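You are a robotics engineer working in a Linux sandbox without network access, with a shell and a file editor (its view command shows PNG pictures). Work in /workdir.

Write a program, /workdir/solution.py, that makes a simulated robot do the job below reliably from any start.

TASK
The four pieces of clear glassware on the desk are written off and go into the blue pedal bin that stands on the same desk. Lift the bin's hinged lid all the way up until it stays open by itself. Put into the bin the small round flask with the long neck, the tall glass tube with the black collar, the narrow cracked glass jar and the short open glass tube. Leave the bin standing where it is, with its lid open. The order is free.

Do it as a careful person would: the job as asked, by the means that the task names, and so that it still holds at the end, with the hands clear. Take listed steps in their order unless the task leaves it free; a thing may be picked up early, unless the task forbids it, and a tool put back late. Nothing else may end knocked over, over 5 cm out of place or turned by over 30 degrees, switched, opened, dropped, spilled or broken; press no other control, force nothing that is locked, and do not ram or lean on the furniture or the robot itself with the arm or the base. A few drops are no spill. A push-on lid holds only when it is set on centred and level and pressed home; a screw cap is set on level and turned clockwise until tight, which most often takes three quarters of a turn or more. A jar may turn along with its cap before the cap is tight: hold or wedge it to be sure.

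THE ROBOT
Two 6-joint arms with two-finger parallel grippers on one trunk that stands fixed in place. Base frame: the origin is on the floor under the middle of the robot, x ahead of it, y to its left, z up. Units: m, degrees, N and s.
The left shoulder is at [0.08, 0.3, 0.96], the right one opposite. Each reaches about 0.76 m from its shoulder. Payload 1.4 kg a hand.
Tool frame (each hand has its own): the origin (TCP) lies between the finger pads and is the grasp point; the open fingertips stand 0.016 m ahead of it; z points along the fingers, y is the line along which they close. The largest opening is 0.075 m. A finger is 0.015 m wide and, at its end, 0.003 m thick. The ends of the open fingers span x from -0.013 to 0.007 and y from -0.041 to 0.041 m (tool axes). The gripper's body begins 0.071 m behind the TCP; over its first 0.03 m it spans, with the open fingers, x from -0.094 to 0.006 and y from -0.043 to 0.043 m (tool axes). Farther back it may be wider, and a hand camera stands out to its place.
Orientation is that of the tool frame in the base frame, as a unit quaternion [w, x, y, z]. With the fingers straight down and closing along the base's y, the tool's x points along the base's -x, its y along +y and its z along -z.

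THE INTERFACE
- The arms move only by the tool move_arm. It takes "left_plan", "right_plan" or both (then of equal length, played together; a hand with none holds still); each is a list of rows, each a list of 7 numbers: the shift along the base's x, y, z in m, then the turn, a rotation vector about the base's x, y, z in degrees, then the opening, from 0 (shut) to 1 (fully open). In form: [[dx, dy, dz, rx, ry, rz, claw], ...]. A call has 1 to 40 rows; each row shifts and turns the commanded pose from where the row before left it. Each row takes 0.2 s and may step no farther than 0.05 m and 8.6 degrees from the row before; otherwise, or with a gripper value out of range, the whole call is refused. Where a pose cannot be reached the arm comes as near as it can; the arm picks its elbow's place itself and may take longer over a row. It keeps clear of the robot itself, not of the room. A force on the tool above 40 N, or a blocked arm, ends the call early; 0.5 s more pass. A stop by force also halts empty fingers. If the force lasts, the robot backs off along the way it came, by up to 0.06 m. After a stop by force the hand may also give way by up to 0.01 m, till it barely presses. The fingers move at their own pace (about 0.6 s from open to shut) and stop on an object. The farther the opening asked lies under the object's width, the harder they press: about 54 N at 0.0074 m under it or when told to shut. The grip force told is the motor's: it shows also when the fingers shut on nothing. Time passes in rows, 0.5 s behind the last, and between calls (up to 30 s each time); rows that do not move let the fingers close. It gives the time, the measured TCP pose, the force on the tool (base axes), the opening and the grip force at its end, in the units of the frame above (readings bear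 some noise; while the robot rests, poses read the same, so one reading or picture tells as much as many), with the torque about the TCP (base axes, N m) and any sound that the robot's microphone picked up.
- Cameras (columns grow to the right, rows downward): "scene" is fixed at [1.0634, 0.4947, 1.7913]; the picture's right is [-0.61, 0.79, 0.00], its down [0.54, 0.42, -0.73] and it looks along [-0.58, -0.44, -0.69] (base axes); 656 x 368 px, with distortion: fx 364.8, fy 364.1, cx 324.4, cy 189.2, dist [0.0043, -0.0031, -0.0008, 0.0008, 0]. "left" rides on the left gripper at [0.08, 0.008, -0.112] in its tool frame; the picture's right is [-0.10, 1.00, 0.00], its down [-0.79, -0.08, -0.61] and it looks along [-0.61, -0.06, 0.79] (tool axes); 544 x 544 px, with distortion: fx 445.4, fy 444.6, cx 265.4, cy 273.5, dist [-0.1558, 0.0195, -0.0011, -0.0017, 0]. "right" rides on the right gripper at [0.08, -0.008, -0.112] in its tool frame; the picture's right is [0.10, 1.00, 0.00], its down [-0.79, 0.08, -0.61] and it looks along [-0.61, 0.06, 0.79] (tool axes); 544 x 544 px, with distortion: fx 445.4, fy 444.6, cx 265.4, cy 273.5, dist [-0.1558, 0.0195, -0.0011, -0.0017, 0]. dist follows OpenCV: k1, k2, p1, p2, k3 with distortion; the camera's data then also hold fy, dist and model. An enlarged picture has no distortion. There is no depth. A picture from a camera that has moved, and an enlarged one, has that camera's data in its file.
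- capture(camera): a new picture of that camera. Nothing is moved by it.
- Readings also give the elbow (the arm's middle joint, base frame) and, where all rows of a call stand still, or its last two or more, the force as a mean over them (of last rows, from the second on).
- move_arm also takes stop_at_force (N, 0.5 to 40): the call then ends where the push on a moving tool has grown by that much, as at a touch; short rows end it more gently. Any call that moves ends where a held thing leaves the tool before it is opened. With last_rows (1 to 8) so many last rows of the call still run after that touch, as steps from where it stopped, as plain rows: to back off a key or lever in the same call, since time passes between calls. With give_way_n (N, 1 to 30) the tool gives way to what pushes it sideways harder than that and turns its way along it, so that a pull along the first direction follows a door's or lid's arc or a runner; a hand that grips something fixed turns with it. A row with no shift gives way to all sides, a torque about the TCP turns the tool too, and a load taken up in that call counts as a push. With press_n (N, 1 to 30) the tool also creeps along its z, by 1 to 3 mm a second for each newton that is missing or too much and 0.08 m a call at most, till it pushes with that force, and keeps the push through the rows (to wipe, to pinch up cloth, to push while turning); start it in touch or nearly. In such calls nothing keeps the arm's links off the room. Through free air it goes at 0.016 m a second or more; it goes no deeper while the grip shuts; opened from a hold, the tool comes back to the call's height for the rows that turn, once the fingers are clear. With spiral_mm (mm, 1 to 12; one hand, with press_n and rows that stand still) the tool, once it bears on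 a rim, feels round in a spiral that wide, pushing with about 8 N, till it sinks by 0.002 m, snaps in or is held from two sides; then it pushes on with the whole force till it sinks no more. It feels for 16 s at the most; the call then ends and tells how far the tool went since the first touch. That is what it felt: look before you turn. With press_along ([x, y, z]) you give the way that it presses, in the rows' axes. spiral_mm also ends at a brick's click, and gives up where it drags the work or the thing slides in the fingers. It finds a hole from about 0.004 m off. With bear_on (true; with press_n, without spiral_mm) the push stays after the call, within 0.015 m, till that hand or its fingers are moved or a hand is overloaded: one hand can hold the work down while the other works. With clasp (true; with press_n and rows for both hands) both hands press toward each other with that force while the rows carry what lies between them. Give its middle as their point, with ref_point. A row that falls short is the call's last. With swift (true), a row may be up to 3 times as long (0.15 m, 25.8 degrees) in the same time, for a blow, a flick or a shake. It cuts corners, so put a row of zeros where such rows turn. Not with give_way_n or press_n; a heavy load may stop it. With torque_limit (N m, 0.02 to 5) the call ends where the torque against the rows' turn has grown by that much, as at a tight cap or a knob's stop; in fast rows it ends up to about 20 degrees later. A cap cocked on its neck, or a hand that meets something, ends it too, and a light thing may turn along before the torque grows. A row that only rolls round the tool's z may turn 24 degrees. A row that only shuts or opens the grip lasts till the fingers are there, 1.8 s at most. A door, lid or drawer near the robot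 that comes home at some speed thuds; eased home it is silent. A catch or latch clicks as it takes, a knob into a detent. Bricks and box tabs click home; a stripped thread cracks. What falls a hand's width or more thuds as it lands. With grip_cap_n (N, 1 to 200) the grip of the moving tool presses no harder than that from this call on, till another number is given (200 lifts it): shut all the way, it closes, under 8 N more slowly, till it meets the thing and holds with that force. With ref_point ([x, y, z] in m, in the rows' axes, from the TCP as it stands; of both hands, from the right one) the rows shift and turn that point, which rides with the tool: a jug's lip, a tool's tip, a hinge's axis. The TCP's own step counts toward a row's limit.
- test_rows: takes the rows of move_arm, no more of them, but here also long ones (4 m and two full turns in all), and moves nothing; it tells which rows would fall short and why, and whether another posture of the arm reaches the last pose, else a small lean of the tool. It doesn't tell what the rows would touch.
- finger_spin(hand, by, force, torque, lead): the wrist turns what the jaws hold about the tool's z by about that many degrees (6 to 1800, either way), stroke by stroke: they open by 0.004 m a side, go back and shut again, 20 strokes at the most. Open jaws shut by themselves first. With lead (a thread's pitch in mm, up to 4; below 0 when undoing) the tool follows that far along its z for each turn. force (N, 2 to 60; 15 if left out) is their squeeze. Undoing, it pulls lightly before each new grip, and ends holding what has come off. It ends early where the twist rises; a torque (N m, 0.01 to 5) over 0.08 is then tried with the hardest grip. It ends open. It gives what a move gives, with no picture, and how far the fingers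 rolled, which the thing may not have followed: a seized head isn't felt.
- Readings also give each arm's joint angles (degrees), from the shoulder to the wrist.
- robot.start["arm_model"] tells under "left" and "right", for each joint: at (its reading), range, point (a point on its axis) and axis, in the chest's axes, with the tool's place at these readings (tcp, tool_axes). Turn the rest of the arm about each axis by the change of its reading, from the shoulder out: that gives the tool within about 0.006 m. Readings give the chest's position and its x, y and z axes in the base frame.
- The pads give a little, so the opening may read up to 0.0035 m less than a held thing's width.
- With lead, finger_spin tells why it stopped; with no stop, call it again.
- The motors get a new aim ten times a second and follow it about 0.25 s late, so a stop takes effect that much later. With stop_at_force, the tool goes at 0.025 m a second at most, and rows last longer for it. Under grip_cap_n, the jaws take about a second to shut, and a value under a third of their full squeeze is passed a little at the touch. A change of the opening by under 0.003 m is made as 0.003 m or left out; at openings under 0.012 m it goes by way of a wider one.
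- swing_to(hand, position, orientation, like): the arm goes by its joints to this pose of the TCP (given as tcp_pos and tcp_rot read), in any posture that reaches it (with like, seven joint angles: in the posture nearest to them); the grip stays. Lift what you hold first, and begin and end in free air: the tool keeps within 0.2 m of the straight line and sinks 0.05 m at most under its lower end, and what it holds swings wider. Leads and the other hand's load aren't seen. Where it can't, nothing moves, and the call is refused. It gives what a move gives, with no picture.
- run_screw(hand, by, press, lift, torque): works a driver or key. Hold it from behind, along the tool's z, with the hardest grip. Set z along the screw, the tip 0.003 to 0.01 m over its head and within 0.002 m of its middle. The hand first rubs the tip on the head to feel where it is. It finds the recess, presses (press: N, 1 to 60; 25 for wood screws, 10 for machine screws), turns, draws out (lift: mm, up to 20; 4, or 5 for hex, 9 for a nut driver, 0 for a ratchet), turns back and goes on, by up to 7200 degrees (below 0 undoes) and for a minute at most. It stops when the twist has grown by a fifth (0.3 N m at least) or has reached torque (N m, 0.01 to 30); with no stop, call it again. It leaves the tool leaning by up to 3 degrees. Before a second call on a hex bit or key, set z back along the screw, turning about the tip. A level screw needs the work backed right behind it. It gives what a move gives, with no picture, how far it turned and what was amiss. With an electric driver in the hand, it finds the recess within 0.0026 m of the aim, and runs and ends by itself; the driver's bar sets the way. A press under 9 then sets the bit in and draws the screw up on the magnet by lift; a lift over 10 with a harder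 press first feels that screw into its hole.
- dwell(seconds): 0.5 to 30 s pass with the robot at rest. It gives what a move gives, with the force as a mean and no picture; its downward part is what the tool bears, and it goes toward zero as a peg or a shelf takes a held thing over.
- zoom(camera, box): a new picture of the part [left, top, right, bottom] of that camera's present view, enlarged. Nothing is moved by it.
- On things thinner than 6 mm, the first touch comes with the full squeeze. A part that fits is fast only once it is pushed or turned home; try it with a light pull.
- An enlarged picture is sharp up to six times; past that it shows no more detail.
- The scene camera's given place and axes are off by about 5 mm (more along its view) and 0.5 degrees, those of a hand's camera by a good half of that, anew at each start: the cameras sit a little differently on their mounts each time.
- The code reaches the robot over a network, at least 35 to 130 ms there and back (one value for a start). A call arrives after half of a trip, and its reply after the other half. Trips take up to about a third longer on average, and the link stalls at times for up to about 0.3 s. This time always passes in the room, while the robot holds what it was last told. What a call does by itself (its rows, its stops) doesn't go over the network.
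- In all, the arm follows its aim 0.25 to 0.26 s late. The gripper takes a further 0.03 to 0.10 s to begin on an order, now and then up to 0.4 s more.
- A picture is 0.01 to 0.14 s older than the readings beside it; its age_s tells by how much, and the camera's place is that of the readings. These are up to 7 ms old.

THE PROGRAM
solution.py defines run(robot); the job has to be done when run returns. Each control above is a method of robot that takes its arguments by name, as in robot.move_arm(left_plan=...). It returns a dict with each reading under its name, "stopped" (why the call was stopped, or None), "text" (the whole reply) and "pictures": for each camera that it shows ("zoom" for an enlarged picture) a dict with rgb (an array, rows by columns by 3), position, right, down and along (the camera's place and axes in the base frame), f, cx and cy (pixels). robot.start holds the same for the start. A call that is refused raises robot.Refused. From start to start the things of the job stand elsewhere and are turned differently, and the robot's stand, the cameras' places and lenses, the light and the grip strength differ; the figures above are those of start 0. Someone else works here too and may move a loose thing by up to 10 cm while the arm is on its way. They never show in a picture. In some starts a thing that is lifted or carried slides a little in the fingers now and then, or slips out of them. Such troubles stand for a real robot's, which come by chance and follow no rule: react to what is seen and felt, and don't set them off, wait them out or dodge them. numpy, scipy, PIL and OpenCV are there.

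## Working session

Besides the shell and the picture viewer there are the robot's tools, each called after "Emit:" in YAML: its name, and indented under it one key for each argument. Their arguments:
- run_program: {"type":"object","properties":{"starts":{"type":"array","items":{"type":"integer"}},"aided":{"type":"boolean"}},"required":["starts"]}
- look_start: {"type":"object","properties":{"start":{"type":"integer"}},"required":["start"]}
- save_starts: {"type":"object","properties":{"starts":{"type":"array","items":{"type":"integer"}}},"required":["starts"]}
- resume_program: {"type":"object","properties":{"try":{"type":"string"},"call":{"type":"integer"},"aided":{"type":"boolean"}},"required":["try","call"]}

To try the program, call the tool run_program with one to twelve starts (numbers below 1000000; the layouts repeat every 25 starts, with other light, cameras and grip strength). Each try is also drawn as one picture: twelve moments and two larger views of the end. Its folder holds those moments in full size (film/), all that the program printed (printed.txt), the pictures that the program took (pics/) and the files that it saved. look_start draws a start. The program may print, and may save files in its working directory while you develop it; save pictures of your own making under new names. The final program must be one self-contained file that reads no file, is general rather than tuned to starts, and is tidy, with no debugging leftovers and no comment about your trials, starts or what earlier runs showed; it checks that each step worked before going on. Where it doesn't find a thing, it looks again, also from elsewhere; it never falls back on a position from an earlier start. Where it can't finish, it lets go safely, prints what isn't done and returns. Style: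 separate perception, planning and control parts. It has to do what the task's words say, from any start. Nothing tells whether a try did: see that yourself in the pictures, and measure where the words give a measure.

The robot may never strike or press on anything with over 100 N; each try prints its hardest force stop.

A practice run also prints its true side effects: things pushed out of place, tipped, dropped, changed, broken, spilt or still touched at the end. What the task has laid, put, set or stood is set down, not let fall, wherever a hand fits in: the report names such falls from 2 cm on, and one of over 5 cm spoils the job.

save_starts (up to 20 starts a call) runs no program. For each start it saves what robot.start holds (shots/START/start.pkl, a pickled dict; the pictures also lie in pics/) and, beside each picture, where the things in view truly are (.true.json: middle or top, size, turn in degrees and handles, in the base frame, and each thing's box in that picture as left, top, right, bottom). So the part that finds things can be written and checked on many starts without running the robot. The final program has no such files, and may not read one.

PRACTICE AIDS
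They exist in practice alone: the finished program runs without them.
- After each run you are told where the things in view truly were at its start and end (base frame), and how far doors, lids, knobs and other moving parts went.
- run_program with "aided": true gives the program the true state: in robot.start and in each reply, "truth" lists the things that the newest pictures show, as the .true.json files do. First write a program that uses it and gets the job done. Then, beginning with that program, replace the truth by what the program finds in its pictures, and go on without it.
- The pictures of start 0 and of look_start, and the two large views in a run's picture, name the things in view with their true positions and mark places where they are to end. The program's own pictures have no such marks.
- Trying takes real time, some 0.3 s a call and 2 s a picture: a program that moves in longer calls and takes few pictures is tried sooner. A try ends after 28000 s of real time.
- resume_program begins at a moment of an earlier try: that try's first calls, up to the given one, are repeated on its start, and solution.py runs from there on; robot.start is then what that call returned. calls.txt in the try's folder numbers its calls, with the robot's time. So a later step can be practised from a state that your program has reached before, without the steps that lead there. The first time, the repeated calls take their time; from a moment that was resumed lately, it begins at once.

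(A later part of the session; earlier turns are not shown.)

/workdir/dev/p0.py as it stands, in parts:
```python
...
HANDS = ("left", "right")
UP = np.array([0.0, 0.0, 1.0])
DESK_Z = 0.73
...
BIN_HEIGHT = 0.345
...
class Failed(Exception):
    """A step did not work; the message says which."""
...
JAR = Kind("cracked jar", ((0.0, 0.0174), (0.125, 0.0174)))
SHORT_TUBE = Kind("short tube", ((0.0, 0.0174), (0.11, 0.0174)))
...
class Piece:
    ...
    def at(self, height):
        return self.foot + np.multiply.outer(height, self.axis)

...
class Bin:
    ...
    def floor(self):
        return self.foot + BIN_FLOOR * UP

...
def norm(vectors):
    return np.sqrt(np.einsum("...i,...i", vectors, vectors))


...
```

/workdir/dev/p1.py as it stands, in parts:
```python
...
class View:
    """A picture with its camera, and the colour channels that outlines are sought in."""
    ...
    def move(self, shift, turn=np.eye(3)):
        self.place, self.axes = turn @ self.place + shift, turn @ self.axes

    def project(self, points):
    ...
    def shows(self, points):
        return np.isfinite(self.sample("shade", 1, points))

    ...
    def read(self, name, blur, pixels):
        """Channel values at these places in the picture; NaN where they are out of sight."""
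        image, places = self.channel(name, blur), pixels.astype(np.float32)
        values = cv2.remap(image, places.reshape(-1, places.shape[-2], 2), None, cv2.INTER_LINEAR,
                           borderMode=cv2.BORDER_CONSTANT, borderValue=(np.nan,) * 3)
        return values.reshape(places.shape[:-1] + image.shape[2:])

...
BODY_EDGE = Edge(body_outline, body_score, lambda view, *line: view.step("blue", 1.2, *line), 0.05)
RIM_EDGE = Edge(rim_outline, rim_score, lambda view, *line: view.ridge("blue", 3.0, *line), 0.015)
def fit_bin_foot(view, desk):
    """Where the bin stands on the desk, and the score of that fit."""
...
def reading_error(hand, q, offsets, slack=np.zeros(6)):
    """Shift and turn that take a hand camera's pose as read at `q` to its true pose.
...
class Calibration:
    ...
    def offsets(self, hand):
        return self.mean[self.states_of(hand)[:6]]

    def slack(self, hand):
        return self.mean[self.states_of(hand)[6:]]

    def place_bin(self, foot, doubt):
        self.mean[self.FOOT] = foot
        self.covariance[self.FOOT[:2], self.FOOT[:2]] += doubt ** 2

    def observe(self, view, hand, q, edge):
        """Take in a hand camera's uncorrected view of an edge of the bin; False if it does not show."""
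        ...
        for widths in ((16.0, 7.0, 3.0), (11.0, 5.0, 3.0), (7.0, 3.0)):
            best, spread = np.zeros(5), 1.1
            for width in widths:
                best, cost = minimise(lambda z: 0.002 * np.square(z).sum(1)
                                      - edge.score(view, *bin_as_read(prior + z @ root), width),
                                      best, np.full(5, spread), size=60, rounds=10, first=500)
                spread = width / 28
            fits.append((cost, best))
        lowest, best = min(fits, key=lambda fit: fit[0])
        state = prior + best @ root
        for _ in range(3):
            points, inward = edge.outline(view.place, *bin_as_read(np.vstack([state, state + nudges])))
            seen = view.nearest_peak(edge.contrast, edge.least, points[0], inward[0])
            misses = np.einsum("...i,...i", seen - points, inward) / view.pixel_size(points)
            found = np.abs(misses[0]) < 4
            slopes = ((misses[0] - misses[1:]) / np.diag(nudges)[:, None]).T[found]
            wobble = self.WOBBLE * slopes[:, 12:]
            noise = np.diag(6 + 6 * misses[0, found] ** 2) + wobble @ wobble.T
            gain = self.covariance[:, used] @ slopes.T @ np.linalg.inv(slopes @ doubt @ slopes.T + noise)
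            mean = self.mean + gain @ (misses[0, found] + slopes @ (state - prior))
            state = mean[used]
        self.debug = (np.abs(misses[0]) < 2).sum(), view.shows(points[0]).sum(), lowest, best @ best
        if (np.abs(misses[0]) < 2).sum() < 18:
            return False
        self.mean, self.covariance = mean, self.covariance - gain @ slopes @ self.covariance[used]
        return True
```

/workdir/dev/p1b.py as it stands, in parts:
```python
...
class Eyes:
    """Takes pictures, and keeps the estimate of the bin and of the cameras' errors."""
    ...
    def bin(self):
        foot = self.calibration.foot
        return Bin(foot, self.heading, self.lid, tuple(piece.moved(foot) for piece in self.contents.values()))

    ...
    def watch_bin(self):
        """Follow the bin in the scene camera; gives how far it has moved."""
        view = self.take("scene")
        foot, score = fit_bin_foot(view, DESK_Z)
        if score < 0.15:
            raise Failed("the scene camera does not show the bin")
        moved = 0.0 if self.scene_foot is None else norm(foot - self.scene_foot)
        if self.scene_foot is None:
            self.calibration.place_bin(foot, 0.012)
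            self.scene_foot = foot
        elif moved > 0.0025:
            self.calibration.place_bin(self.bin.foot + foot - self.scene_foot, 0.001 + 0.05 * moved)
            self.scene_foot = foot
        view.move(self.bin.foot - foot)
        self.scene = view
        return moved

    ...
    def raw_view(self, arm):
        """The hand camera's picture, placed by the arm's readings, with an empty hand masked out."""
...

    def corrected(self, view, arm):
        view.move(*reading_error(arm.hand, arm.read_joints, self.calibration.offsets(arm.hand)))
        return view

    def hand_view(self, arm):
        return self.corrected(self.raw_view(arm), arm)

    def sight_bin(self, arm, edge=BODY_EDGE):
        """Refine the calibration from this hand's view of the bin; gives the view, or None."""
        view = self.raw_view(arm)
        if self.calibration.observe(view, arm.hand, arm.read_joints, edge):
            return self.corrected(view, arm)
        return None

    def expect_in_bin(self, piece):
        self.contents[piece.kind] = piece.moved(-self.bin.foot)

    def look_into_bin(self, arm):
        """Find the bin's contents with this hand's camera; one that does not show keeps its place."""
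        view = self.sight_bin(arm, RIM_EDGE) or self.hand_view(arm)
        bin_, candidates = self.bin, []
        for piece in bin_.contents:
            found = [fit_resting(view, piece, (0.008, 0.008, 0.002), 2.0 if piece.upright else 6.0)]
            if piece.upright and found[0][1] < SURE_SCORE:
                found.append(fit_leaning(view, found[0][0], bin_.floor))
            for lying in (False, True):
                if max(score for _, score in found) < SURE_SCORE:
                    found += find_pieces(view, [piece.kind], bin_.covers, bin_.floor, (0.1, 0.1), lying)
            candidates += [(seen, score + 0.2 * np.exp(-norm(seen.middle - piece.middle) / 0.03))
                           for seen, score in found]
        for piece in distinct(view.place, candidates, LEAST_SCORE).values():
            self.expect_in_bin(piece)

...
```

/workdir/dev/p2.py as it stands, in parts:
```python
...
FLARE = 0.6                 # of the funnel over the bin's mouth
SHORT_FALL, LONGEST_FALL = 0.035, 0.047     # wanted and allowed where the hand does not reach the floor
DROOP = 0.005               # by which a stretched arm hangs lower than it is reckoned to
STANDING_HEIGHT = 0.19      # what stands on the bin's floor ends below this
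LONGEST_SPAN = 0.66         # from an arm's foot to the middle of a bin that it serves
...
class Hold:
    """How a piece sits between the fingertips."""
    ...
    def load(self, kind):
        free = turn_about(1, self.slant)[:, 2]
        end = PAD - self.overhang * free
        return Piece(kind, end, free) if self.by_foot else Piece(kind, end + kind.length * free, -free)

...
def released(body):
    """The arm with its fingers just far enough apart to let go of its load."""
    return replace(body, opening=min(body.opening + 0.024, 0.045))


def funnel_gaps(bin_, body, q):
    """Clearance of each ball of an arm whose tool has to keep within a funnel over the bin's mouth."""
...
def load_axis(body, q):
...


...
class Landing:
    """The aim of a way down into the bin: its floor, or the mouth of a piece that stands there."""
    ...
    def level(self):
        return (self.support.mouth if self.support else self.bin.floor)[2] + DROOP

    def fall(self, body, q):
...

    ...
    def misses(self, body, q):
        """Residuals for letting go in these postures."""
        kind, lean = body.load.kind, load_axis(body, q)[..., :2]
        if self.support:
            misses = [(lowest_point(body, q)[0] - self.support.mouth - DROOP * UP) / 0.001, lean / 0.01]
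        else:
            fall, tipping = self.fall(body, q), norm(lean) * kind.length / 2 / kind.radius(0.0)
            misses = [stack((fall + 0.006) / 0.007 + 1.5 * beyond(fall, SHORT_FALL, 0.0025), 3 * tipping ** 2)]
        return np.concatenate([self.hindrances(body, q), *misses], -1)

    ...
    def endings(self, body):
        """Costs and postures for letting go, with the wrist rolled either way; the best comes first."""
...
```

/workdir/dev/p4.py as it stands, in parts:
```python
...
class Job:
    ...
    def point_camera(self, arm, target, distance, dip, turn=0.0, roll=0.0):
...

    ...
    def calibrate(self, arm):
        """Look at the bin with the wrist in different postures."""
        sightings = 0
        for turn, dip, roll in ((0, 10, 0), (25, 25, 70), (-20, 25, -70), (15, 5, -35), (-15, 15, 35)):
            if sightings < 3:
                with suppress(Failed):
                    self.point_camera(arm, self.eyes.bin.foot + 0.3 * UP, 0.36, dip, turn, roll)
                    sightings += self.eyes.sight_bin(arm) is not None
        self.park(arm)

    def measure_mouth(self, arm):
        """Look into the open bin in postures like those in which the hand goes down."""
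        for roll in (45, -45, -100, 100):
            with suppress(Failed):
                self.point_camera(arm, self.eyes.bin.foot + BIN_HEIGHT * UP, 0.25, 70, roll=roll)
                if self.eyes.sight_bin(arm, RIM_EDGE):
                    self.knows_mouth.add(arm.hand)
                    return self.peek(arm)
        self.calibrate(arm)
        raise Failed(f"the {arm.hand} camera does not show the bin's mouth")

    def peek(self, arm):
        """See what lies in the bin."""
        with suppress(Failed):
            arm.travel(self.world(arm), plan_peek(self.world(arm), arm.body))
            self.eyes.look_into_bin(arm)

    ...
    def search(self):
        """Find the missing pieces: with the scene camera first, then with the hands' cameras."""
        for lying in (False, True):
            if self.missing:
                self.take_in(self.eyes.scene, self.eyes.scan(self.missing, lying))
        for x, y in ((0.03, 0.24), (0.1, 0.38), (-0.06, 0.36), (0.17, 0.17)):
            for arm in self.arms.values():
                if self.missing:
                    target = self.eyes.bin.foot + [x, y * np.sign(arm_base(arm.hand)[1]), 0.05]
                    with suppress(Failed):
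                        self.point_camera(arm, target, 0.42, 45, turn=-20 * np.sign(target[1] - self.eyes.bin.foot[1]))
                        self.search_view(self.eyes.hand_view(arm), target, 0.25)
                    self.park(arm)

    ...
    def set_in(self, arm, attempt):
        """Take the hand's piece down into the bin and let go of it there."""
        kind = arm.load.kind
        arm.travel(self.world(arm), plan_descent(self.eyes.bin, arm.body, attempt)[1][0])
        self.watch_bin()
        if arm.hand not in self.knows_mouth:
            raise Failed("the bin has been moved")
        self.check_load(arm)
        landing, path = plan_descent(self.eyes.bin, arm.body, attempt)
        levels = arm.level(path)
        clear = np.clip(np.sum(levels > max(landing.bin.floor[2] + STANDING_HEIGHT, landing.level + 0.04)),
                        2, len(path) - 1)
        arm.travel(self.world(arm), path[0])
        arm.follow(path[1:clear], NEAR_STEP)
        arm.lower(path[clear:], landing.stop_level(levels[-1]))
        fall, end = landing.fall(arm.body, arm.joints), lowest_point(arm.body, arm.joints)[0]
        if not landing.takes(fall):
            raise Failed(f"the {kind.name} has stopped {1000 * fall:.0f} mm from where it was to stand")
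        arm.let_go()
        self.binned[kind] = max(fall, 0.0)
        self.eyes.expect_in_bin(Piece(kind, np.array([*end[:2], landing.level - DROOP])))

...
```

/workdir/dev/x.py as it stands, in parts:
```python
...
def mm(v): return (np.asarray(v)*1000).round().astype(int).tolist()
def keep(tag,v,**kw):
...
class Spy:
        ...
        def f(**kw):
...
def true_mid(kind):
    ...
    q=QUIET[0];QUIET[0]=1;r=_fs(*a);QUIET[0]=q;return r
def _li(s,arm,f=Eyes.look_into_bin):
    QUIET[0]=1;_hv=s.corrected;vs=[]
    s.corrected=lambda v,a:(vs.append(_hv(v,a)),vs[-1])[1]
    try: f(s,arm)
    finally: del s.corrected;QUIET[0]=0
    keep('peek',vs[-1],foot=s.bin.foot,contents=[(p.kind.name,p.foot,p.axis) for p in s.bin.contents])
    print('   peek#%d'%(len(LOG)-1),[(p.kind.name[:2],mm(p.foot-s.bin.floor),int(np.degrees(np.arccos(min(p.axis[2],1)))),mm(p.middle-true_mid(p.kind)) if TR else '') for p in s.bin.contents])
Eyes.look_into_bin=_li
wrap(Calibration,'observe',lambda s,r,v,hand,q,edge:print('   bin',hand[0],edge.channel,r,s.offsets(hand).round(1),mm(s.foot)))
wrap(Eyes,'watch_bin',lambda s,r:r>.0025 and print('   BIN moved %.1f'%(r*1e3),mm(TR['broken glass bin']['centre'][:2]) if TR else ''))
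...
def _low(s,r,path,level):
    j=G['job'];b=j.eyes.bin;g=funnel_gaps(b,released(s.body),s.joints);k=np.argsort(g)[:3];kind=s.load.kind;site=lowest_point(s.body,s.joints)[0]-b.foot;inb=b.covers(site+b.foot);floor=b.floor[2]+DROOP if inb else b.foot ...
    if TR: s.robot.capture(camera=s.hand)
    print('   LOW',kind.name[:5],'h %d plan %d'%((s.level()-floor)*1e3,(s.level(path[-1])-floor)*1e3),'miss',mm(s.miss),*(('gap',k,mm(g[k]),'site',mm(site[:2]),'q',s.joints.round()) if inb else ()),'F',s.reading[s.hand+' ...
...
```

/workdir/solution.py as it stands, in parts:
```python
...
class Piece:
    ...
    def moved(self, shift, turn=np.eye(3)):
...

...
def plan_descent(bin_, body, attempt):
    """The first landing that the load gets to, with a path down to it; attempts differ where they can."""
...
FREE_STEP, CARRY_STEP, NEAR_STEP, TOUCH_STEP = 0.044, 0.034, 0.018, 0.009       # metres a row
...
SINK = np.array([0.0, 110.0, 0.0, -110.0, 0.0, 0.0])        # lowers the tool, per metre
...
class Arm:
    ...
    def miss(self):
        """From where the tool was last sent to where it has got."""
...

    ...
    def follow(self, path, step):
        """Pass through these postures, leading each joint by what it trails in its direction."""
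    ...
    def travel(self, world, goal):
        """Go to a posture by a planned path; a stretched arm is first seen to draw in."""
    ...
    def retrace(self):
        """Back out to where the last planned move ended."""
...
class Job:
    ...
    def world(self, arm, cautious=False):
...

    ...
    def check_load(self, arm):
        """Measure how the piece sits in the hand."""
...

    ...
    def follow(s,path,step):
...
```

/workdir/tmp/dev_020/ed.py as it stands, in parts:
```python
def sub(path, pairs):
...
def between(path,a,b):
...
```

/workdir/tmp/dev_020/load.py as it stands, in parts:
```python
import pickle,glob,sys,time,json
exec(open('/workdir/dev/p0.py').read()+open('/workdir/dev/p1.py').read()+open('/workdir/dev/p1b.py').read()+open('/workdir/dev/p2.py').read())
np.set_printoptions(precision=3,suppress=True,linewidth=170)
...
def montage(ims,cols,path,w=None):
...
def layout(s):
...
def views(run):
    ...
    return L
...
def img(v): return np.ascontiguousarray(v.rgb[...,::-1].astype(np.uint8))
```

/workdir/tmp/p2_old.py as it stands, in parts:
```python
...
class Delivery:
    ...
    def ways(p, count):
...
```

```bash
cd /workdir && cat > dev/e.py <<'EOF'
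from ed import *
P='dev/p1.py'
sub(P,[("        self.debug = (np.abs(misses[0]) < 2).sum(), view.shows(points[0]).sum(), lowest, best @ best\n","        self.debug = (np.abs(misses[0]) < 2).sum(), view.shows(points[0]).sum()\n"),
("        lowest, best = min(fits, key=lambda fit: fit[0])\n        state = prior + best @ root","        state = prior + min(fits, key=lambda fit: fit[0])[1] @ root")])
P='dev/p1b.py'
sub(P,[(between(P,'    def corrected(','    def expect_in_bin'),'''    def hand_view(self, arm):
        """The hand camera's picture, in its true place beside the fingers."""
        view = self.raw_view(arm)
        view.move(*reading_error(arm.hand, arm.read_joints, self.calibration.offsets(arm.hand)))
        return view

    def sight_bin(self, arm, edge):
        """Refine the calibration from this hand's view of the bin; gives whether it showed, and the view."""
        view, hand, q = self.raw_view(arm), arm.hand, arm.read_joints
        showed = self.calibration.observe(view, hand, q, edge)
        view.move(*reading_error(hand, q, self.calibration.offsets(hand), self.calibration.slack(hand)))
        return showed, view

'''),("        view = self.sight_bin(arm, RIM_EDGE) or self.hand_view(arm)\n","        _, view = self.sight_bin(arm, RIM_EDGE)\n"),
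("place_bin(foot, 0.012)","place_bin(foot, 0.014)")])
P='dev/p4.py'
sub(P,[("self.eyes.bin.foot + 0.3 * UP, 0.36, dip, turn, roll)\n                    sightings += self.eyes.sight_bin(arm) is not None",
"self.eyes.bin.foot + 0.28 * UP, 0.37, dip, turn, roll)\n                    sightings += self.eyes.sight_bin(arm, BODY_EDGE)[0]"),
(between(P,'    def measure_mouth','    def peek'),'''    def measure_mouth(self, arm):
        """Look at the open bin's rim from above, with the wrist rolled different ways."""
        sightings = 0
        for dip, roll in ((70, -100), (60, 0), (70, 100), (70, 45), (70, -45)):
            if sightings < 3:
                with suppress(Failed):
                    self.point_camera(arm, self.eyes.bin.foot + BIN_HEIGHT * UP, 0.25, dip, roll=roll)
                    sightings += self.eyes.sight_bin(arm, RIM_EDGE)[0]
        if sightings < 2:
            self.calibrate(arm)
            raise Failed(f"the {arm.hand} camera does not show the bin's rim")
        self.knows_mouth.add(arm.hand)
        self.peek(arm)

'''),("landing.level - DROOP]","landing.level]"),
("        for arm in self.arms.values():\n            self.calibrate(arm)","        for hand in reversed(HANDS):\n            self.calibrate(self.arms[hand])")])
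P='dev/p2.py'
sub(P,[("DROOP = 0.005               # by which a stretched arm hangs lower than it is reckoned to\n",""),
("else self.bin.floor)[2] + DROOP","else self.bin.floor)[2]"),(" - self.support.mouth - DROOP * UP)"," - self.support.mouth)"),
("SHORT_FALL, LONGEST_FALL = 0.035, 0.047","SHORT_FALL, LONGEST_FALL = 0.032, 0.045")])
P='dev/x.py'
sub(P,[(between(P,'def _li(','    keep(\'peek\''),'''def _li(s,arm,f=Eyes.look_into_bin):
    QUIET[0]=1;_hv=s.sight_bin;vs=[]
    def sb(a,e): r=_hv(a,e);vs.append(r[1]);return r
    s.sight_bin=sb
    try: f(s,arm)
    finally: del s.sight_bin;QUIET[0]=0
'''),("print('   bin',hand[0],edge.channel,r,s.offsets(hand).round(1),mm(s.foot)))","print('   bin',hand[0],'body' if edge is BODY_EDGE else 'rim','%d/%d'%s.debug,s.offsets(hand).round(1),mm(s.foot)),lambda s,v,hand,q,edge:keep('obs',v,hand=hand,q=q,body=edge is BODY_EDGE,mean=s.mean.copy(),cov=s.covariance.copy()))"),
("b.floor[2]+DROOP","b.floor[2]")])
EOF
PYTHONPATH=dev python3 dev/e.py; grep -n DROOP dev/p*.py dev/x.py dev/seq.py; cat dev/seq.py; cat > dev/t.py <<'EOF'
exec(open('/workdir/dev/load.py').read())
o=[]
for s in range(0,40,2):
    S=pickle.load(open(f'/workdir/shots/{s}/start.pkl','rb'));f,sc=fit_bin_foot(View(S['pictures']['scene']),DESK_Z);o.append('%d:%s %.2f'%(s,((f-layout(s)[0].foot)[:2]*1e3).round().astype(int),sc))
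print(' | '.join(o))
EOF
OPENBLAS_NUM_THREADS=1 python3 dev/t.py
```

```text
dev/seq.py:20:        b=replace(b,contents=b.contents+(Piece(r.kind,np.array([*lowest_point(body,path[-1])[0][:2],L.level-DROOP])),))
exec(open('/workdir/dev/load.py').read())
def show(L,body,path):
    q=path[-1];g=funnel_gaps(replace(L.bin,contents=()),released(body),np.linspace(path[:-1],path[1:],3).reshape(-1,6)).min(0);s=(lowest_point(body,q)[0]-L.bin.foot)*1e3
    cen,rad=released(body).balls(path);gp=min([(piece_gap(cen,p)-rad).min() for p in L.bin.contents if p is not L.support],default=.099)
    G=funnel_gaps(L.bin,released(body),path);pl=(G[:,43]+G[:,:43].min(1)).min()
    k=np.abs(cen[:,43,2]-L.bin.foot[2]-BIN_HEIGHT).argmin()
    return 'rim %2.0f play %2.0f '%(G[k,43]*1e3+4,pl*1e3)+'%sh%2.0f t%2.0f g%2.0f/%2.0f/%2.0f q2 %2.0f r%4.0f..%4.0f (%3.0f %3.0f)'%('ON ' if L.support else '',L.fall(body,q)*1e3,np.degrees(np.arcsin(norm(load_axis(body,q)[:2]))),g[:53].min()*1e3,g[53:].min()*1e3,gp*1e3,path[:,2].min(),path[0,5],q[5],*s[:2])
for s in map(int,sys.argv[1:]):
    b,ps=layout(s);b=replace(b,lid=94);ps={p.kind:p for p in ps};t0=time.time();out=[]
    for _ in range(9):
        if not ps: break
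        r=next_route({h:world_of(b,tuple(ps.values()),h) for h in HANDS})
        if r is None: out.append('   NONE');break
        tag='%s %s %2.0f/%2.0f c%2.0f '%(r.kind.name[:2],r.grasp.hand[0],r.grasp.hold.slant,r.grasp.hold.overhang*1e3,r.cost)
        if r.spot: ps[r.kind]=r.spot;out.append('   '+tag+'stage');continue
        body=r.grasp.hold.body(r.grasp.hand,r.kind)
        try: L,path=plan_descent(b,body,0)
        except Failed as e: out.append('   '+tag+str(e));break
        out.append('   '+tag+show(L,body,path));del ps[r.kind]
        b=replace(b,contents=b.contents+(Piece(r.kind,np.array([*lowest_point(body,path[-1])[0][:2],L.level-DROOP])),))
    print(s,b.foot[:2].round(2),'%.0fs'%(time.time()-t0));print('\n'.join(out),flush=True)
0:[2 1] 0.40 | 2:[-9  3] 0.46 | 4:[-8  9] 0.21 | 6:[3 8] 0.31 | 8:[ 6 -1] 0.50 | 10:[ -1 -19] 0.39 | 12:[-1  0] 0.23 | 14:[10 10] 0.47 | 16:[-1 -1] 0.26 | 18:[-3  4] 0.21 | 20:[-4  2] 0.26 | 22:[12  1] 0.37 | 24:[7 2] 0.23 | 26:[8 4] 0.19 | 28:[18  9] 0.36 | 30:[ 1 -3] 0.32 | 32:[-14  -5] 0.22 | 34:[0 1] 0.44 | 36:[-2 -4] 0.33 | 38:[1 7] 0.26
```

```bash
cd /workdir && sed -i 's/L.level-DROOP/L.level/' dev/seq.py && sed -i 's/if score < 0.15:/if score < 0.1:/' dev/p1b.py && export OPENBLAS_NUM_THREADS=1; (python3 dev/seq.py 10 13 2 > /tmp/a.txt 2>&1 &  python3 dev/seq.py 17 3 8 >/tmp/b.txt 2>&1; wait); cat /tmp/a.txt /tmp/b.txt
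```

```text
10 [0.64 0.05] 31s
   fl r 62/32 c 9 stage
   fl l 52/ 7 c 0 rim  7 play 12 h28 t 9 g 3/ 3/99 q2 24 r  29..  28 ( 36 -53)
   ta r 62/32 c 9 stage
   ta l 62/ 7 c 1 rim 10 play 18 h25 t 7 g 6/ 5/32 q2 24 r -25.. -21 ( 44  27)
   sh l 75/ 7 c 5 rim 19 play 16 ON h 0 t 0 g 6/28/58 q2 32 r -42.. -21 ( 45  27)
   cr l 75/ 7 c 0 rim 12 play 34 ON h 0 t 0 g 8/24/101 q2 29 r  59..  -2 ( 45  27)
13 [0.64 0.05] 32s
   fl l 62/ 7 c 2 rim  7 play 16 h29 t10 g 3/ 4/99 q2 24 r -23.. -22 ( 40  18)
   ta r 52/32 c 9 stage
   ta l 62/ 7 c 2 rim 14 play 18 h26 t 7 g 6/ 5/25 q2 24 r  38..  21 ( 13 -50)
   sh l 44/18 c12 stage
   sh l 75/ 7 c 0 rim 19 play 14 ON h 0 t 1 g 3/ 7/52 q2 38 r  56..  10 ( 15 -53)
   cr l 75/ 7 c 0 rim 11 play 46 ON h 0 t 0 g 7/59/101 q2 28 r -39..   1 ( 15 -53)
2 [ 0.59 -0.25] 10s
   sh l 62/32 c 9 stage
   sh r 44/ 7 c 0 rim 19 play 18 h13 t10 g 8/ 7/99 q2 33 r  68..  59 ( 25 -27)
   cr r 44/ 7 c 0 rim 15 play 21 h 5 t 7 g10/ 9/32 q2 33 r -63.. -57 ( 20  39)
   fl r 44/18 c 2 rim 13 play 15 h 0 t 8 g 5/13/13 q2 36 r  37..  36 ( 76  13)
   ta r 52/32 c 0 rim 19 play 30 h10 t 5 g 6/10/20 q2 33 r  86..  74 ( 36 -79)
17 [0.64 0.05] 31s
   fl r 52/32 c 9 stage
   fl l 52/ 7 c 0 rim  7 play 12 h28 t 9 g 3/ 3/99 q2 24 r  29..  28 ( 36 -53)
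   ta r 52/32 c 9 stage
   ta l 62/ 7 c 1 rim 10 play 18 h25 t 7 g 6/ 5/32 q2 24 r -25.. -21 ( 44  27)
   sh l 75/ 7 c 0 rim 19 play 16 ON h 0 t 0 g 6/28/58 q2 32 r -42.. -21 ( 45  27)
   cr l 75/ 7 c 0 rim 12 play 34 ON h 0 t 0 g 8/24/101 q2 29 r  59..  -2 ( 45  27)
3 [0.59 0.  ] 15s
   sh l 52/ 1 c 4 rim  8 play  9 h44 t14 g 3/ 2/99 q2 28 r -48.. -46 ( 44   5)
   cr l 44/ 1 c 0 rim 11 play 11 h32 t11 g 4/ 4/30 q2 29 r  71..  43 ( 25 -57)
   fl r 52/ 7 c 0 rim 10 play 15 h14 t 6 g 6/ 9/20 q2 28 r -48.. -39 (  3  60)
   ta r 44/ 7 c 1 rim  7 play 13 h19 t 8 g 3/ 9/16 q2 27 r -27..  -5 ( 71  58)
8 [ 0.59 -0.15] 9s
   sh l 62/32 c 8 stage
   sh r 44/ 7 c 0 rim 19 play 14 h20 t11 g 6/ 7/99 q2 33 r  68..  56 ( 29 -21)
   cr r 44/ 7 c 1 rim 18 play 18 h11 t 8 g 8/ 9/28 q2 33 r -76.. -54 ( 16  40)
   fl r 62/18 c 0 rim 22 play 12 h 9 t13 g 4/10/12 q2 31 r -57.. -57 (-50  55)
   ta r 44/18 c 0 rim 16 play 24 h 2 t 5 g10/13/22 q2 33 r  47..  22 ( 72  24)
```

```bash
cd /workdir && grep -h "LOW\|fell\|fall" runs/03[01]_start*/printed.txt | cut -c1-200 | tail -20; cat > dev/t.py <<'EOF'
exec(open('/workdir/dev/seq.py').read().split('for s in map')[0])
for s,kind in ((10,JAR),(10,SHORT_TUBE),(3,SHORT_TUBE)):
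    b,ps=layout(s);b=replace(b,lid=94);L=Landing(b);print(s,b.foot,kind.name)
    for slant in (36,44,52,60):
        body=Hold(slant,.001).body('left',kind)
        for c,q in L.endings(body):
            g=funnel_gaps(b,released(body),q);k=np.argsort(g)[:5]
            print('  ',slant,'c%3.0f h%3.0f t%2.0f'%(c,L.fall(body,q)*1e3,np.degrees(np.arcsin(norm(load_axis(body,q)[:2])))),q.round(),k,(g[k]*1e3).round(1))
EOF
OPENBLAS_NUM_THREADS=1 python3 dev/t.py
```

```text
   LOW short h 16 plan 16 miss [-1, 1, -7] gap [43 61 62] [6, 7, 8] site [14, -35] q [-15.  60.  38.  57.  27.  52.] F [-4.5, 1.4, -0.1] err [4, -4, -8] tilt 10 call 69
   LOW crack h -7 plan 8 miss [0, 1, -1] gap [61 62 60] [-4, -2, 4] site [36, 31] q [-16.  61.  39.  55. -32. -54.] F [7.3, -2.3, 1.4] err [6, 2, -6] tilt 6 call 128
   LOW flask h 22 plan 23 miss [1, 1, 3] gap [45 46 44] [2, 5, 6] site [77, -22] q [-20.  60.  40.  39. -35. -42.] F [2.4, -1.5, 1.1] err [10, 4, -9] tilt 14 call 166
   LOW tall  h -2 plan 3 miss [-4, 0, -6] F [0.3, -0.5, 1.3] err [8, 7, -1] tilt 1 call 192
   LOW tall  h -8 plan -2 miss [1, 1, 1] gap [44 61 62] [6, 9, 10] site [-35, -73] q [-12.  62.  33.  69.  48.  63.] F [1.5, -0.9, 0.6] err [9, -1, -7] tilt 4 call 232
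   LOW flask h -1 plan 4 miss [2, 2, 4] F [-3.1, -0.8, 5.0] err [1, -6, -2] tilt 1 call 57
   LOW flask h 28 plan 30 miss [-1, 1, -2] gap [55 43 38] [2, 3, 6] site [29, -49] q [-24.  65.  27.  34.  20.  22.] F [-13.9, 6.5, -2.2] err [0, -5, 5] tilt 7 call 94
   LOW tall  h -1 plan 3 miss [2, 0, 4] F [-1.4, -0.8, 0.4] err [0, -6, -1] tilt 1 call 125
   LOW tall  h 33 plan 31 miss [1, -1, 2] gap [55 43 38] [4, 6, 8] site [55, 27] q [-23.  67.  22.  36. -24. -22.] F [8.4, -4.3, 2.5] err [1, 0, 8] tilt 5 call 157
   LOW short h 169 plan 174 miss [0, 0, 10] gap [44 45 38] [-17, -5, 2] site [62, 28] q [-30.  61.  33.  15. -48. -15.] F [-0.8, 1.3, 2.1] err [-3, 0, 3] tilt 1 call 190
10 [0.64 0.05 0.73] cracked jar
   36 c418 h 47 t18 [-24.  68.  24.  41.  21.  32.] [54 55 43 53 64] [0.3 0.7 1.1 4.4 5.3]
   36 c418 h 47 t18 [-23.  68.  24.  41. -21. -32.] [54 55 43 53 64] [0.3 0.7 1.  4.5 5.4]
   44 c368 h 46 t13 [-23.  68.  24.  40. -21. -32.] [54 55 43 53 64] [0.5 0.8 1.4 4.6 5.5]
   44 c372 h 46 t12 [-24.  68.  24.  40.  20.  30.] [54 43 55 53 64] [0.5 0.8 0.9 4.5 5.4]
   52 c360 h 46 t11 [-23.  68.  24.  41. -22. -32.] [54 55 43 53 64] [0.5 0.7 1.6 4.7 5.6]
   52 c360 h 46 t11 [-24.  68.  24.  41.  21.  32.] [54 55 43 53 64] [0.5 0.8 1.6 4.7 5.6]
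   60 c375 h 47 t13 [-23.  68.  24.  40. -22. -31.] [54 55 43 53 64] [0.5 0.8 1.6 4.6 5.5]
   60 c378 h 46 t14 [-24.  68.  23.  41.  22.  32.] [54 55 43 53 64] [0.4 0.8 1.1 4.6 5.4]
10 [0.64 0.05 0.73] short tube
   36 c862 h 59 t18 [-23.  68.  23.  41. -21. -33.] [54 55 43 53 64] [-0.8  0.4  0.8  3.3  4.1]
   36 c862 h 59 t18 [-24.  68.  23.  41.  21.  33.] [54 55 43 53 64] [-0.8  0.4  1.   3.3  4. ]
   44 c814 h 59 t13 [-23.  68.  23.  41. -21. -33.] [54 55 43 53 64] [-0.6  0.4  0.8  3.5  4.2]
   44 c814 h 59 t13 [-24.  68.  23.  41.  21.  34.] [54 55 43 53 64] [-0.6  0.3  0.9  3.5  4.3]
   52 c808 h 59 t12 [-24.  68.  23.  41.  21.  34.] [54 55 43 53 64] [-0.6  0.4  1.1  3.5  4.3]
   52 c808 h 59 t12 [-23.  68.  23.  41. -22. -34.] [54 55 43 53 64] [-0.6  0.4  0.9  3.5  4.3]
   60 c827 h 59 t14 [-23.  68.  23.  41. -22. -32.] [54 55 43 53 64] [-0.7  0.4  1.1  3.4  4.2]
   60 c829 h 59 t14 [-24.  68.  23.  41.  21.  32.] [54 55 43 53 64] [-0.7  0.4  0.8  3.4  4.2]
3 [0.59 0.   0.73] short tube
   36 c220 h 41 t15 [-29.  66.  28.  48. -25. -46.] [63 43 64 53 22] [1.  2.1 3.  6.2 6.7]
   36 c221 h 41 t15 [-30.  65.  29.  47.  26.  46.] [63 43 64 53 23] [1.  2.2 2.8 5.7 6.6]
   44 c213 h 41 t12 [-30.  65.  29.  47. -27. -47.] [63 43 64 53 22] [1.1 2.2 2.8 5.6 6.6]
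   44 c214 h 41 t11 [-30.  66.  28.  48.  26.  44.] [63 43 64 53 23] [1.1 2.3 3.1 6.3 6.6]
   52 c220 h 42 t13 [-29.  65.  29.  48.  27.  46.] [63 43 64 53 23] [1.  2.3 2.8 5.8 6.7]
   52 c220 h 42 t14 [-30.  65.  29.  47. -27. -46.] [63 43 64 53 22] [1.1 2.2 2.7 5.6 6.7]
   60 c248 h 43 t18 [-30.  66.  29.  48. -29. -45.] [63 43 64 53 22] [0.9 2.1 2.7 5.7 6.9]
   60 c248 h 43 t17 [-29.  65.  30.  47.  28.  44.] [63 43 64 53 23] [1.  2.2 2.5 5.1 6.8]
```

```bash
cd /workdir && cat > dev/t.py <<'EOF'
exec(open('/workdir/dev/load.py').read())
ims=[]
for run in ('031_start10','031_start0'):
    L=views(run)
    F=[e for e in L if e['tag']=='fit' and e['guess'][0]=='short tube']
    for e in F[1:2]+F[-1:]+[e for e in L if e['tag']=='fit' and e['guess'][0]=='cracked jar'][1:2]:
        v=e['view'];k=SHORT_TUBE if e['guess'][0]=='short tube' else JAR;u=v.project(Piece(k,*e['fit']).at(np.array([0,k.length])));c=u.mean(0).astype(int);im=np.pad(img(v),((150,150),(150,150),(0,0)))
        ims.append(cv2.resize(im[c[1]+20:c[1]+280,c[0]+70:c[0]+230],None,fx=1.7,fy=1.7,interpolation=cv2.INTER_CUBIC))
montage(ims,6,'/tmp/m.png')
EOF
OPENBLAS_NUM_THREADS=1 python3 dev/t.py; python3 - <<'EOF'
import json
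for t in json.load(open('/workdir/shots/10/pics/000_scene.true.json'))['things']:
    print({k:v for k,v in t.items() if k!='box'})
EOF
```

```text
{'name': 'broken glass bin lid', 'centre': [0.64, 0.049, 1.093], 'handles': [[0.64, -0.087, 1.081]], 'moves': 'turns', 'axis': [-1.0, 0.0, 0.0], 'pivot': [0.64, 0.175, 1.079], 'now': -0.0, 'shut_open': [0.0, 94.0]}
{'name': 'cracked jar', 'centre': [0.556, 0.319, 0.792], 'size': [0.036, 0.036, 0.125], 'yaw': -75.0, 'tilt': 0, 'foot_top_z': [0.73, 0.855]}
{'name': 'broken glass bin', 'centre': [0.64, 0.05, 0.902], 'size': [0.25, 0.25, 0.345], 'yaw': 0.0, 'tilt': 0, 'foot_top_z': [0.73, 1.075]}
{'name': 'volumetric flask', 'centre': [0.539, -0.282, 0.81], 'size': [0.062, 0.054, 0.16], 'yaw': 9.0, 'tilt': 0, 'foot_top_z': [0.73, 0.89]}
{'name': 'corrosion tube', 'centre': [0.702, 0.293, 0.785], 'size': [0.036, 0.036, 0.11], 'yaw': -53.0, 'tilt': 0, 'foot_top_z': [0.73, 0.84]}
{'name': 'viscometer tube', 'centre': [0.715, -0.275, 0.815], 'size': [0.032, 0.032, 0.17], 'yaw': 21.0, 'tilt': 0, 'foot_top_z': [0.73, 0.9]}
{'name': 'broken glass bin pedal', 'centre': [0.64, -0.1, 0.769], 'handles': [[0.64, -0.103, 0.774]], 'moves': 'turns', 'axis': [1.0, 0.0, 0.0], 'pivot': [0.64, 0.145, 0.766], 'now': -0.0, 'shut_open': [0.0, 6.0]}
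```

View /tmp/m.png

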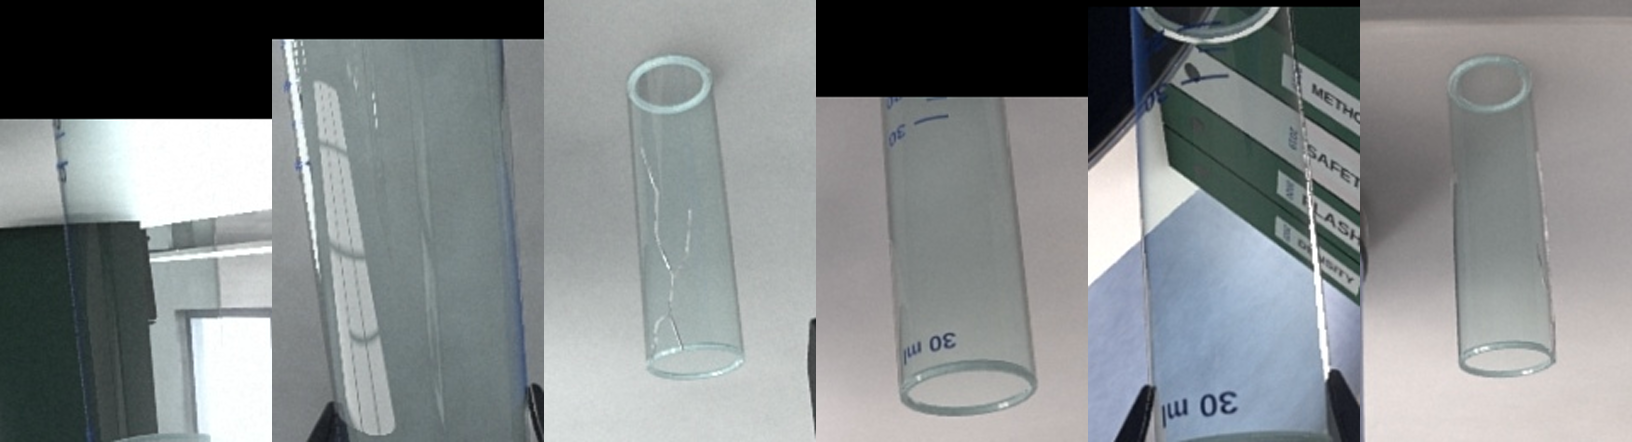

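```bash
cd /workdir && cat > dev/z.py <<'EOF'

LONGEST_FALL=.052
def _hf(piece,f=holds_for):
    return f(piece)
def _set_in(self,arm,attempt,f=Job.set_in):
    kind=arm.load.kind
    if not self.binned and attempt==0:
        for att in (0,1):
            arm.travel(self.world(arm),plan_descent(self.eyes.bin,arm.body,att)[1][0]);self.check_load(arm)
            landing,path=plan_descent(self.eyes.bin,arm.body,att);b=landing.bin
            arm.travel(self.world(arm),path[0]);arm.follow(path[1:25],NEAR_STEP);arm.follow(path[25:40],TOUCH_STEP)
            for k,stage in enumerate([path[40:43],path[43:]]+[path[-1:]+s*SINK for s in np.arange(.003,.025,.003)]):
                arm.follow(stage,TOUCH_STEP);arm.robot.capture(camera=arm.hand);g=funnel_gaps(b,arm.body,arm.joints);i=np.argsort(g)[:4]
                print('   PROBE',att,k,'h %.1f'%(landing.fall(arm.body,arm.joints)*1e3),'miss',mm(arm.miss),i,(g[i]*1e3).round(1),'err',mm(arm.load.moved(*arm.pose).middle-true_mid(kind)),'bin',mm(TR['broken glass bin']['centre'][:2]),'lag',(arm.goal-arm.joints).round(1),arm.reading[arm.hand+'_force'])
                if arm.miss[2]>.011: break
            arm.retrace()
    return f(self,arm,attempt)
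Job.set_in=_set_in
EOF
./mk x && cat dev/z.py >> solution.py
```

```text
2268 solution.py
```

Emit:
run_program:
  starts: [10,3]
  aided: true

```text
start 10: the program ran to its end; ended at 798 s after 372 calls; force stops 0; side effects: cracked jar was dropped, not set down; cracked jar was let fall 5 cm into its place; picture: runs/033_start10/film.png
truly, at the start (base frame, m): broken glass bin lid middle [0.64, 0.049, 1.093], turned to -0.0 degrees (shut 0.0, open 94.0); cracked jar middle [0.556, 0.319, 0.792], turned -75.0 degrees; broken glass bin middle [0.64, 0.05, 0.902], turned 0.0 degrees; volumetric flask middle [0.539, -0.282, 0.81], turned 9.0 degrees; corrosion tube middle [0.702, 0.293, 0.785], turned -53.0 degrees; viscometer tube middle [0.715, -0.275, 0.815], turned 21.0 degrees; broken glass bin pedal middle [0.64, -0.1, 0.769], turned to -0.0 degrees (shut 0.0, open 6.0)
truly, at the end (base frame, m): broken glass bin lid middle [0.645, 0.192, 1.204], turned to 94.0 degrees (shut 0.0, open 94.0); cracked jar middle [0.684, 0.005, 0.816], turned -126.0 degrees; broken glass bin middle [0.651, 0.044, 0.902], turned 2.0 degrees; volumetric flask middle [0.702, 0.062, 0.834], turned 71.0 degrees; corrosion tube middle [0.653, -0.032, 0.979], turned -110.0 degrees; viscometer tube middle [0.649, -0.031, 0.839], turned 11.0 degrees
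truly, parts that move: broken glass bin lid turns from 0 (shut) to 94 (open) degrees: -0 at the start, -0 to 94 on the way, 94 at the end; broken glass bin pedal turns from 0 (shut) to 6 (open) degrees: -0 at the start, -0 to -0 on the way, -0 at the end
5 tall  sc 1.36 moved [-2, 1, 1] tilt 0.5 err [-8, -2, 3]
      slide err [-1, 1, 5]
   fit#76 tall  sc 1.39 moved [3, 2, 0] tilt 0.3 err [-5, 0, 2]
      slide err [1, -3, 6]
   fit#77 tall  sc 1.30 moved [0, -1, 0] tilt 1.0 err [-5, 0, 3]
      slide err [1, -2, 6]
   fit#78 tall  sc 1.22 moved [-1, -1, 0] tilt 0.6 err [-7, -1, 2]
      slide err [1, -1, 2]
   fit#79 tall  sc 1.37 moved [0, -2, 1] tilt 0.7 err [-7, -2, 3]
   shut 0.0289 29.8
      slide err [-1, 2, -18]
   fit#80 tall  sc 1.30 moved [0, -1, 0] tilt 2.2 err [-8, 0, 4]
   load open 28.9 over -1 slant 65
   fit#81 tall  sc 1.31 moved [1, 0, 0] tilt 1.3 err [-1, 2, -1]
   load open 28.9 over -1 slant 64
   LOW tall  h 29 plan 34 miss [-1, -1, -13] gap [55 43 38] [0, 5, 5] site [-5, -77] q [-24.  67.  24.  34.  29.  18.] F [5.6, -2.1, -0.9] err [-4, -3, 2] tilt 3 call 326
   bin l rim 25/31 [ 0.3  0.4 -0.1  0.8  1.9  6.6] [650, 45, 731]
   peek#83 [('cr', [31, -39, 0], 1, [-2, 2, 0]), ('fl', [48, 17, 3], 0, [-3, 1, 3]), ('ta', [-5, -74, 1], 0, [-3, 2, 2])]
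   watch lid 94 head 2
ROUTE short tube left 75.0 0.007 None call 336 T 724
   fit#85 short sc 1.25 moved [0, 18, -2] tilt 0.5 err [-4, -1, -2]
   fit#86 short sc 1.11 moved [3, -2, 0] tilt 0.5 err [-2, -3, -2]
      slide err [-2, -2, 4]
   fit#87 short sc 1.20 moved [2, 0, 1] tilt 0.8 err [-1, -3, -1]
      slide err [0, 0, 4]
   fit#88 short sc 1.20 moved [-3, 2, 0] tilt 0.3 err [-4, 0, -2]
      slide err [-2, 1, -3]
   fit#89 short sc 1.22 moved [0, 0, 0] tilt 0.4 err [-4, 0, -1]
   shut 0.0351 30.8
      slide err [-5, 0, -10]
   fit#90 short sc 1.17 moved [0, 0, 0] tilt 0.2 err [-3, 1, -1]
   load open 35.1 over 10 slant 75
   fit#91 short sc 1.17 moved [1, 0, -2] tilt 0.5 err [0, 2, 1]
   load open 35.1 over 8 slant 74
   LOW short h 168 plan 171 miss [-1, 0, 11] gap [44 45 46] [-20, -9, 3] site [3, -78] q [-21.  50.  53.   5.  35.  12.] F [-8.3, 2.1, 1.1] err [-3, 0, -2] tilt 1 call 362
   bin l rim 23/32 [ 0.3  0.4 -0.1  0.8  1.9  6.6] [650, 45, 731]
   peek#93 [('cr', [32, -39, -1], 1, [-1, 1, 0]), ('fl', [48, 17, 4], 0, [-4, 1, 4]), ('ta', [-5, -74, 1], 0, [-3, 2, 2]), ('sh', [-1, -74, 174], 0, [-4, 3, 4])]
   watch lid 94 head 3
The flask is in the bin, let go from 38 mm.
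The tall tube with the collar is in the bin, let go from 30 mm.
The cracked jar is in the bin, let go from 54 mm.
The short tube is in the bin, let go from 0 mm.
The lid stands open.
calls 372 {'move_arm': 1261, 'capture': 120, 'zoom': 7} T 798 cpu 174 t 1559

start 3: the program ran to its end; ended at 798 s after 341 calls; force stops 0; side effects: volumetric flask x1 was dropped, not set down; cracked jar was let fall 3 cm into its place; volumetric flask was let fall 11 cm into its place; picture: runs/033_start3/film.png
truly, at the start (base frame, m): broken glass bin lid middle [0.59, -0.001, 1.093], turned to -0.0 degrees (shut 0.0, open 94.0); cracked jar middle [0.5, 0.214, 0.792], turned -137.0 degrees; broken glass bin middle [0.59, 0.0, 0.902], turned 0.0 degrees; volumetric flask middle [0.503, -0.203, 0.81], turned 109.0 degrees; corrosion tube middle [0.74, 0.316, 0.785], turned 114.0 degrees; viscometer tube middle [0.571, -0.352, 0.815], turned -51.0 degrees; broken glass bin pedal middle [0.59, -0.15, 0.769], turned to -0.0 degrees (shut 0.0, open 6.0)
truly, at the end (base frame, m): broken glass bin lid middle [0.59, 0.149, 1.204], turned to 94.0 degrees (shut 0.0, open 94.0); cracked jar middle [0.554, -0.072, 0.816], turned 165.0 degrees; broken glass bin middle [0.59, 0.001, 0.902], turned 0.0 degrees; volumetric flask middle [0.661, 0.019, 0.834], turned 137.0 degrees; corrosion tube middle [0.6, -0.035, 0.809], turned 36.0 degrees; viscometer tube middle [0.604, 0.053, 0.839], turned 22.0 degrees; broken glass bin pedal middle [0.589, -0.149, 0.769], turned to -0.0 degrees (shut 0.0, open 6.0)
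truly, parts that move: broken glass bin lid turns from 0 (shut) to 94 (open) degrees: -0 at the start, -0 to 94 on the way, 94 at the end; broken glass bin pedal turns from 0 (shut) to 6 (open) degrees: -0 at the start, -0 to -0 on the way, -0 at the end
call 269
Trouble: the flask has stopped 197 mm from where it was to stand
   fit#61 flask sc 1.46 moved [0, -2, -6] tilt 1.7 err [-1, 8, -1]
   load open 13.3 over -1 slant 56
   heard thud call 278
   STOP stopped in row 6 (left hand): the held thing left the tool; the commanded pose is now the  call 278
Trouble: the flask has slipped out
   bin l rim 37/39 [ 0.8  0.4  0.1  2.8 -1.4  0.3] [590, 13, 731]
   peek#63 [('sh', [7, -35, 2], 1, [-3, 14, 2]), ('cr', [-38, -73, 2], 1, [-1, 12, 2]), ('fl', [67, 18, 1], 1, [-3, 14, 1])]
   watch lid 94 head -0
ROUTE tall tube with the collar right 52.0 0.007 None call 286 T 672
   bin r rim 43/53 [ 0.8  0.   0.2 -1.9 -1.8  0.5] [590, 13, 731]
   bin r rim 54/83 [ 0.9  0.   0.1 -1.8 -1.8  0.5] [590, 13, 731]
   bin r rim 49/50 [ 0.9 -0.   0.2 -1.8 -1.8  0.4] [590, 13, 731]
   bin r rim 11/39 [ 0.9 -0.   0.2 -1.8 -1.8  0.4] [590, 13, 731]
   peek#69 [('sh', [18, -27, 4], 1, [6, 19, 4]), ('cr', [-28, -66, 2], 3, [4, 19, 2]), ('fl', [79, 31, 2], 1, [6, 24, 2])]
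   fit#70 tall  sc 1.28 moved [27, 3, -3] tilt 0.9 err [5, 12, -2]
   fit#71 tall  sc 1.32 moved [4, 2, 2] tilt 0.5 err [9, 13, 0]
      slide err [0, 0, 6]
   fit#72 tall  sc 1.25 moved [-1, 0, -1] tilt 0.2 err [8, 13, -1]
      slide err [1, 0, 4]
   fit#73 tall  sc 1.45 moved [3, 1, 0] tilt 0.5 err [10, 14, -2]
      slide err [2, -1, 4]
   fit#74 tall  sc 1.44 moved [2, 0, 0] tilt 0.6 err [11, 14, -2]
      slide err [2, 0, 3]
   fit#75 tall  sc 1.45 moved [0, 0, 0] tilt 0.4 err [10, 14, -2]
   shut 0.0311 29.7
      slide err [-2, 0, -5]
   fit#76 tall  sc 1.30 moved [1, 0, 0] tilt 1.8 err [8, 14, -1]
   load open 31.1 over 3 slant 54
   fit#77 tall  sc 1.46 moved [-2, 2, 0] tilt 1.6 err [-1, 17, 1]
   load open 31.1 over 5 slant 53
   LOW tall  h 11 plan 10 miss [2, 0, 16] gap [63 64 53] [7, 8, 10] site [23, 65] q [ 30.  66.  25.  41. -27. -30.] F [-3.4, -1.0, 0.8] err [1, 20, 4] tilt 5 call 330
   bin r rim 33/34 [ 0.9 -0.   0.2 -1.8 -1.8  0.4] [590, 13, 731]
   peek#79 [('sh', [8, -34, 6], 0, [-2, 14, 7]), ('cr', [-36, -73, 4], 0, [0, 12, 5]), ('fl', [68, 20, 3], 0, [-3, 15, 3]), ('ta', [10, 53, 2], 0, [-4, 13, 2])]
   watch lid 94 head 0
The flask is in the bin, let go from 131 mm.
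The tall tube with the collar is in the bin, let go from 12 mm.
The cracked jar is in the bin, let go from 37 mm.
The short tube is in the bin, let go from 42 mm.
The lid stands open.
calls 341 {'move_arm': 1138, 'capture': 106, 'zoom': 12, 'swing_to': 5} T 798 cpu 176 t 1433
```

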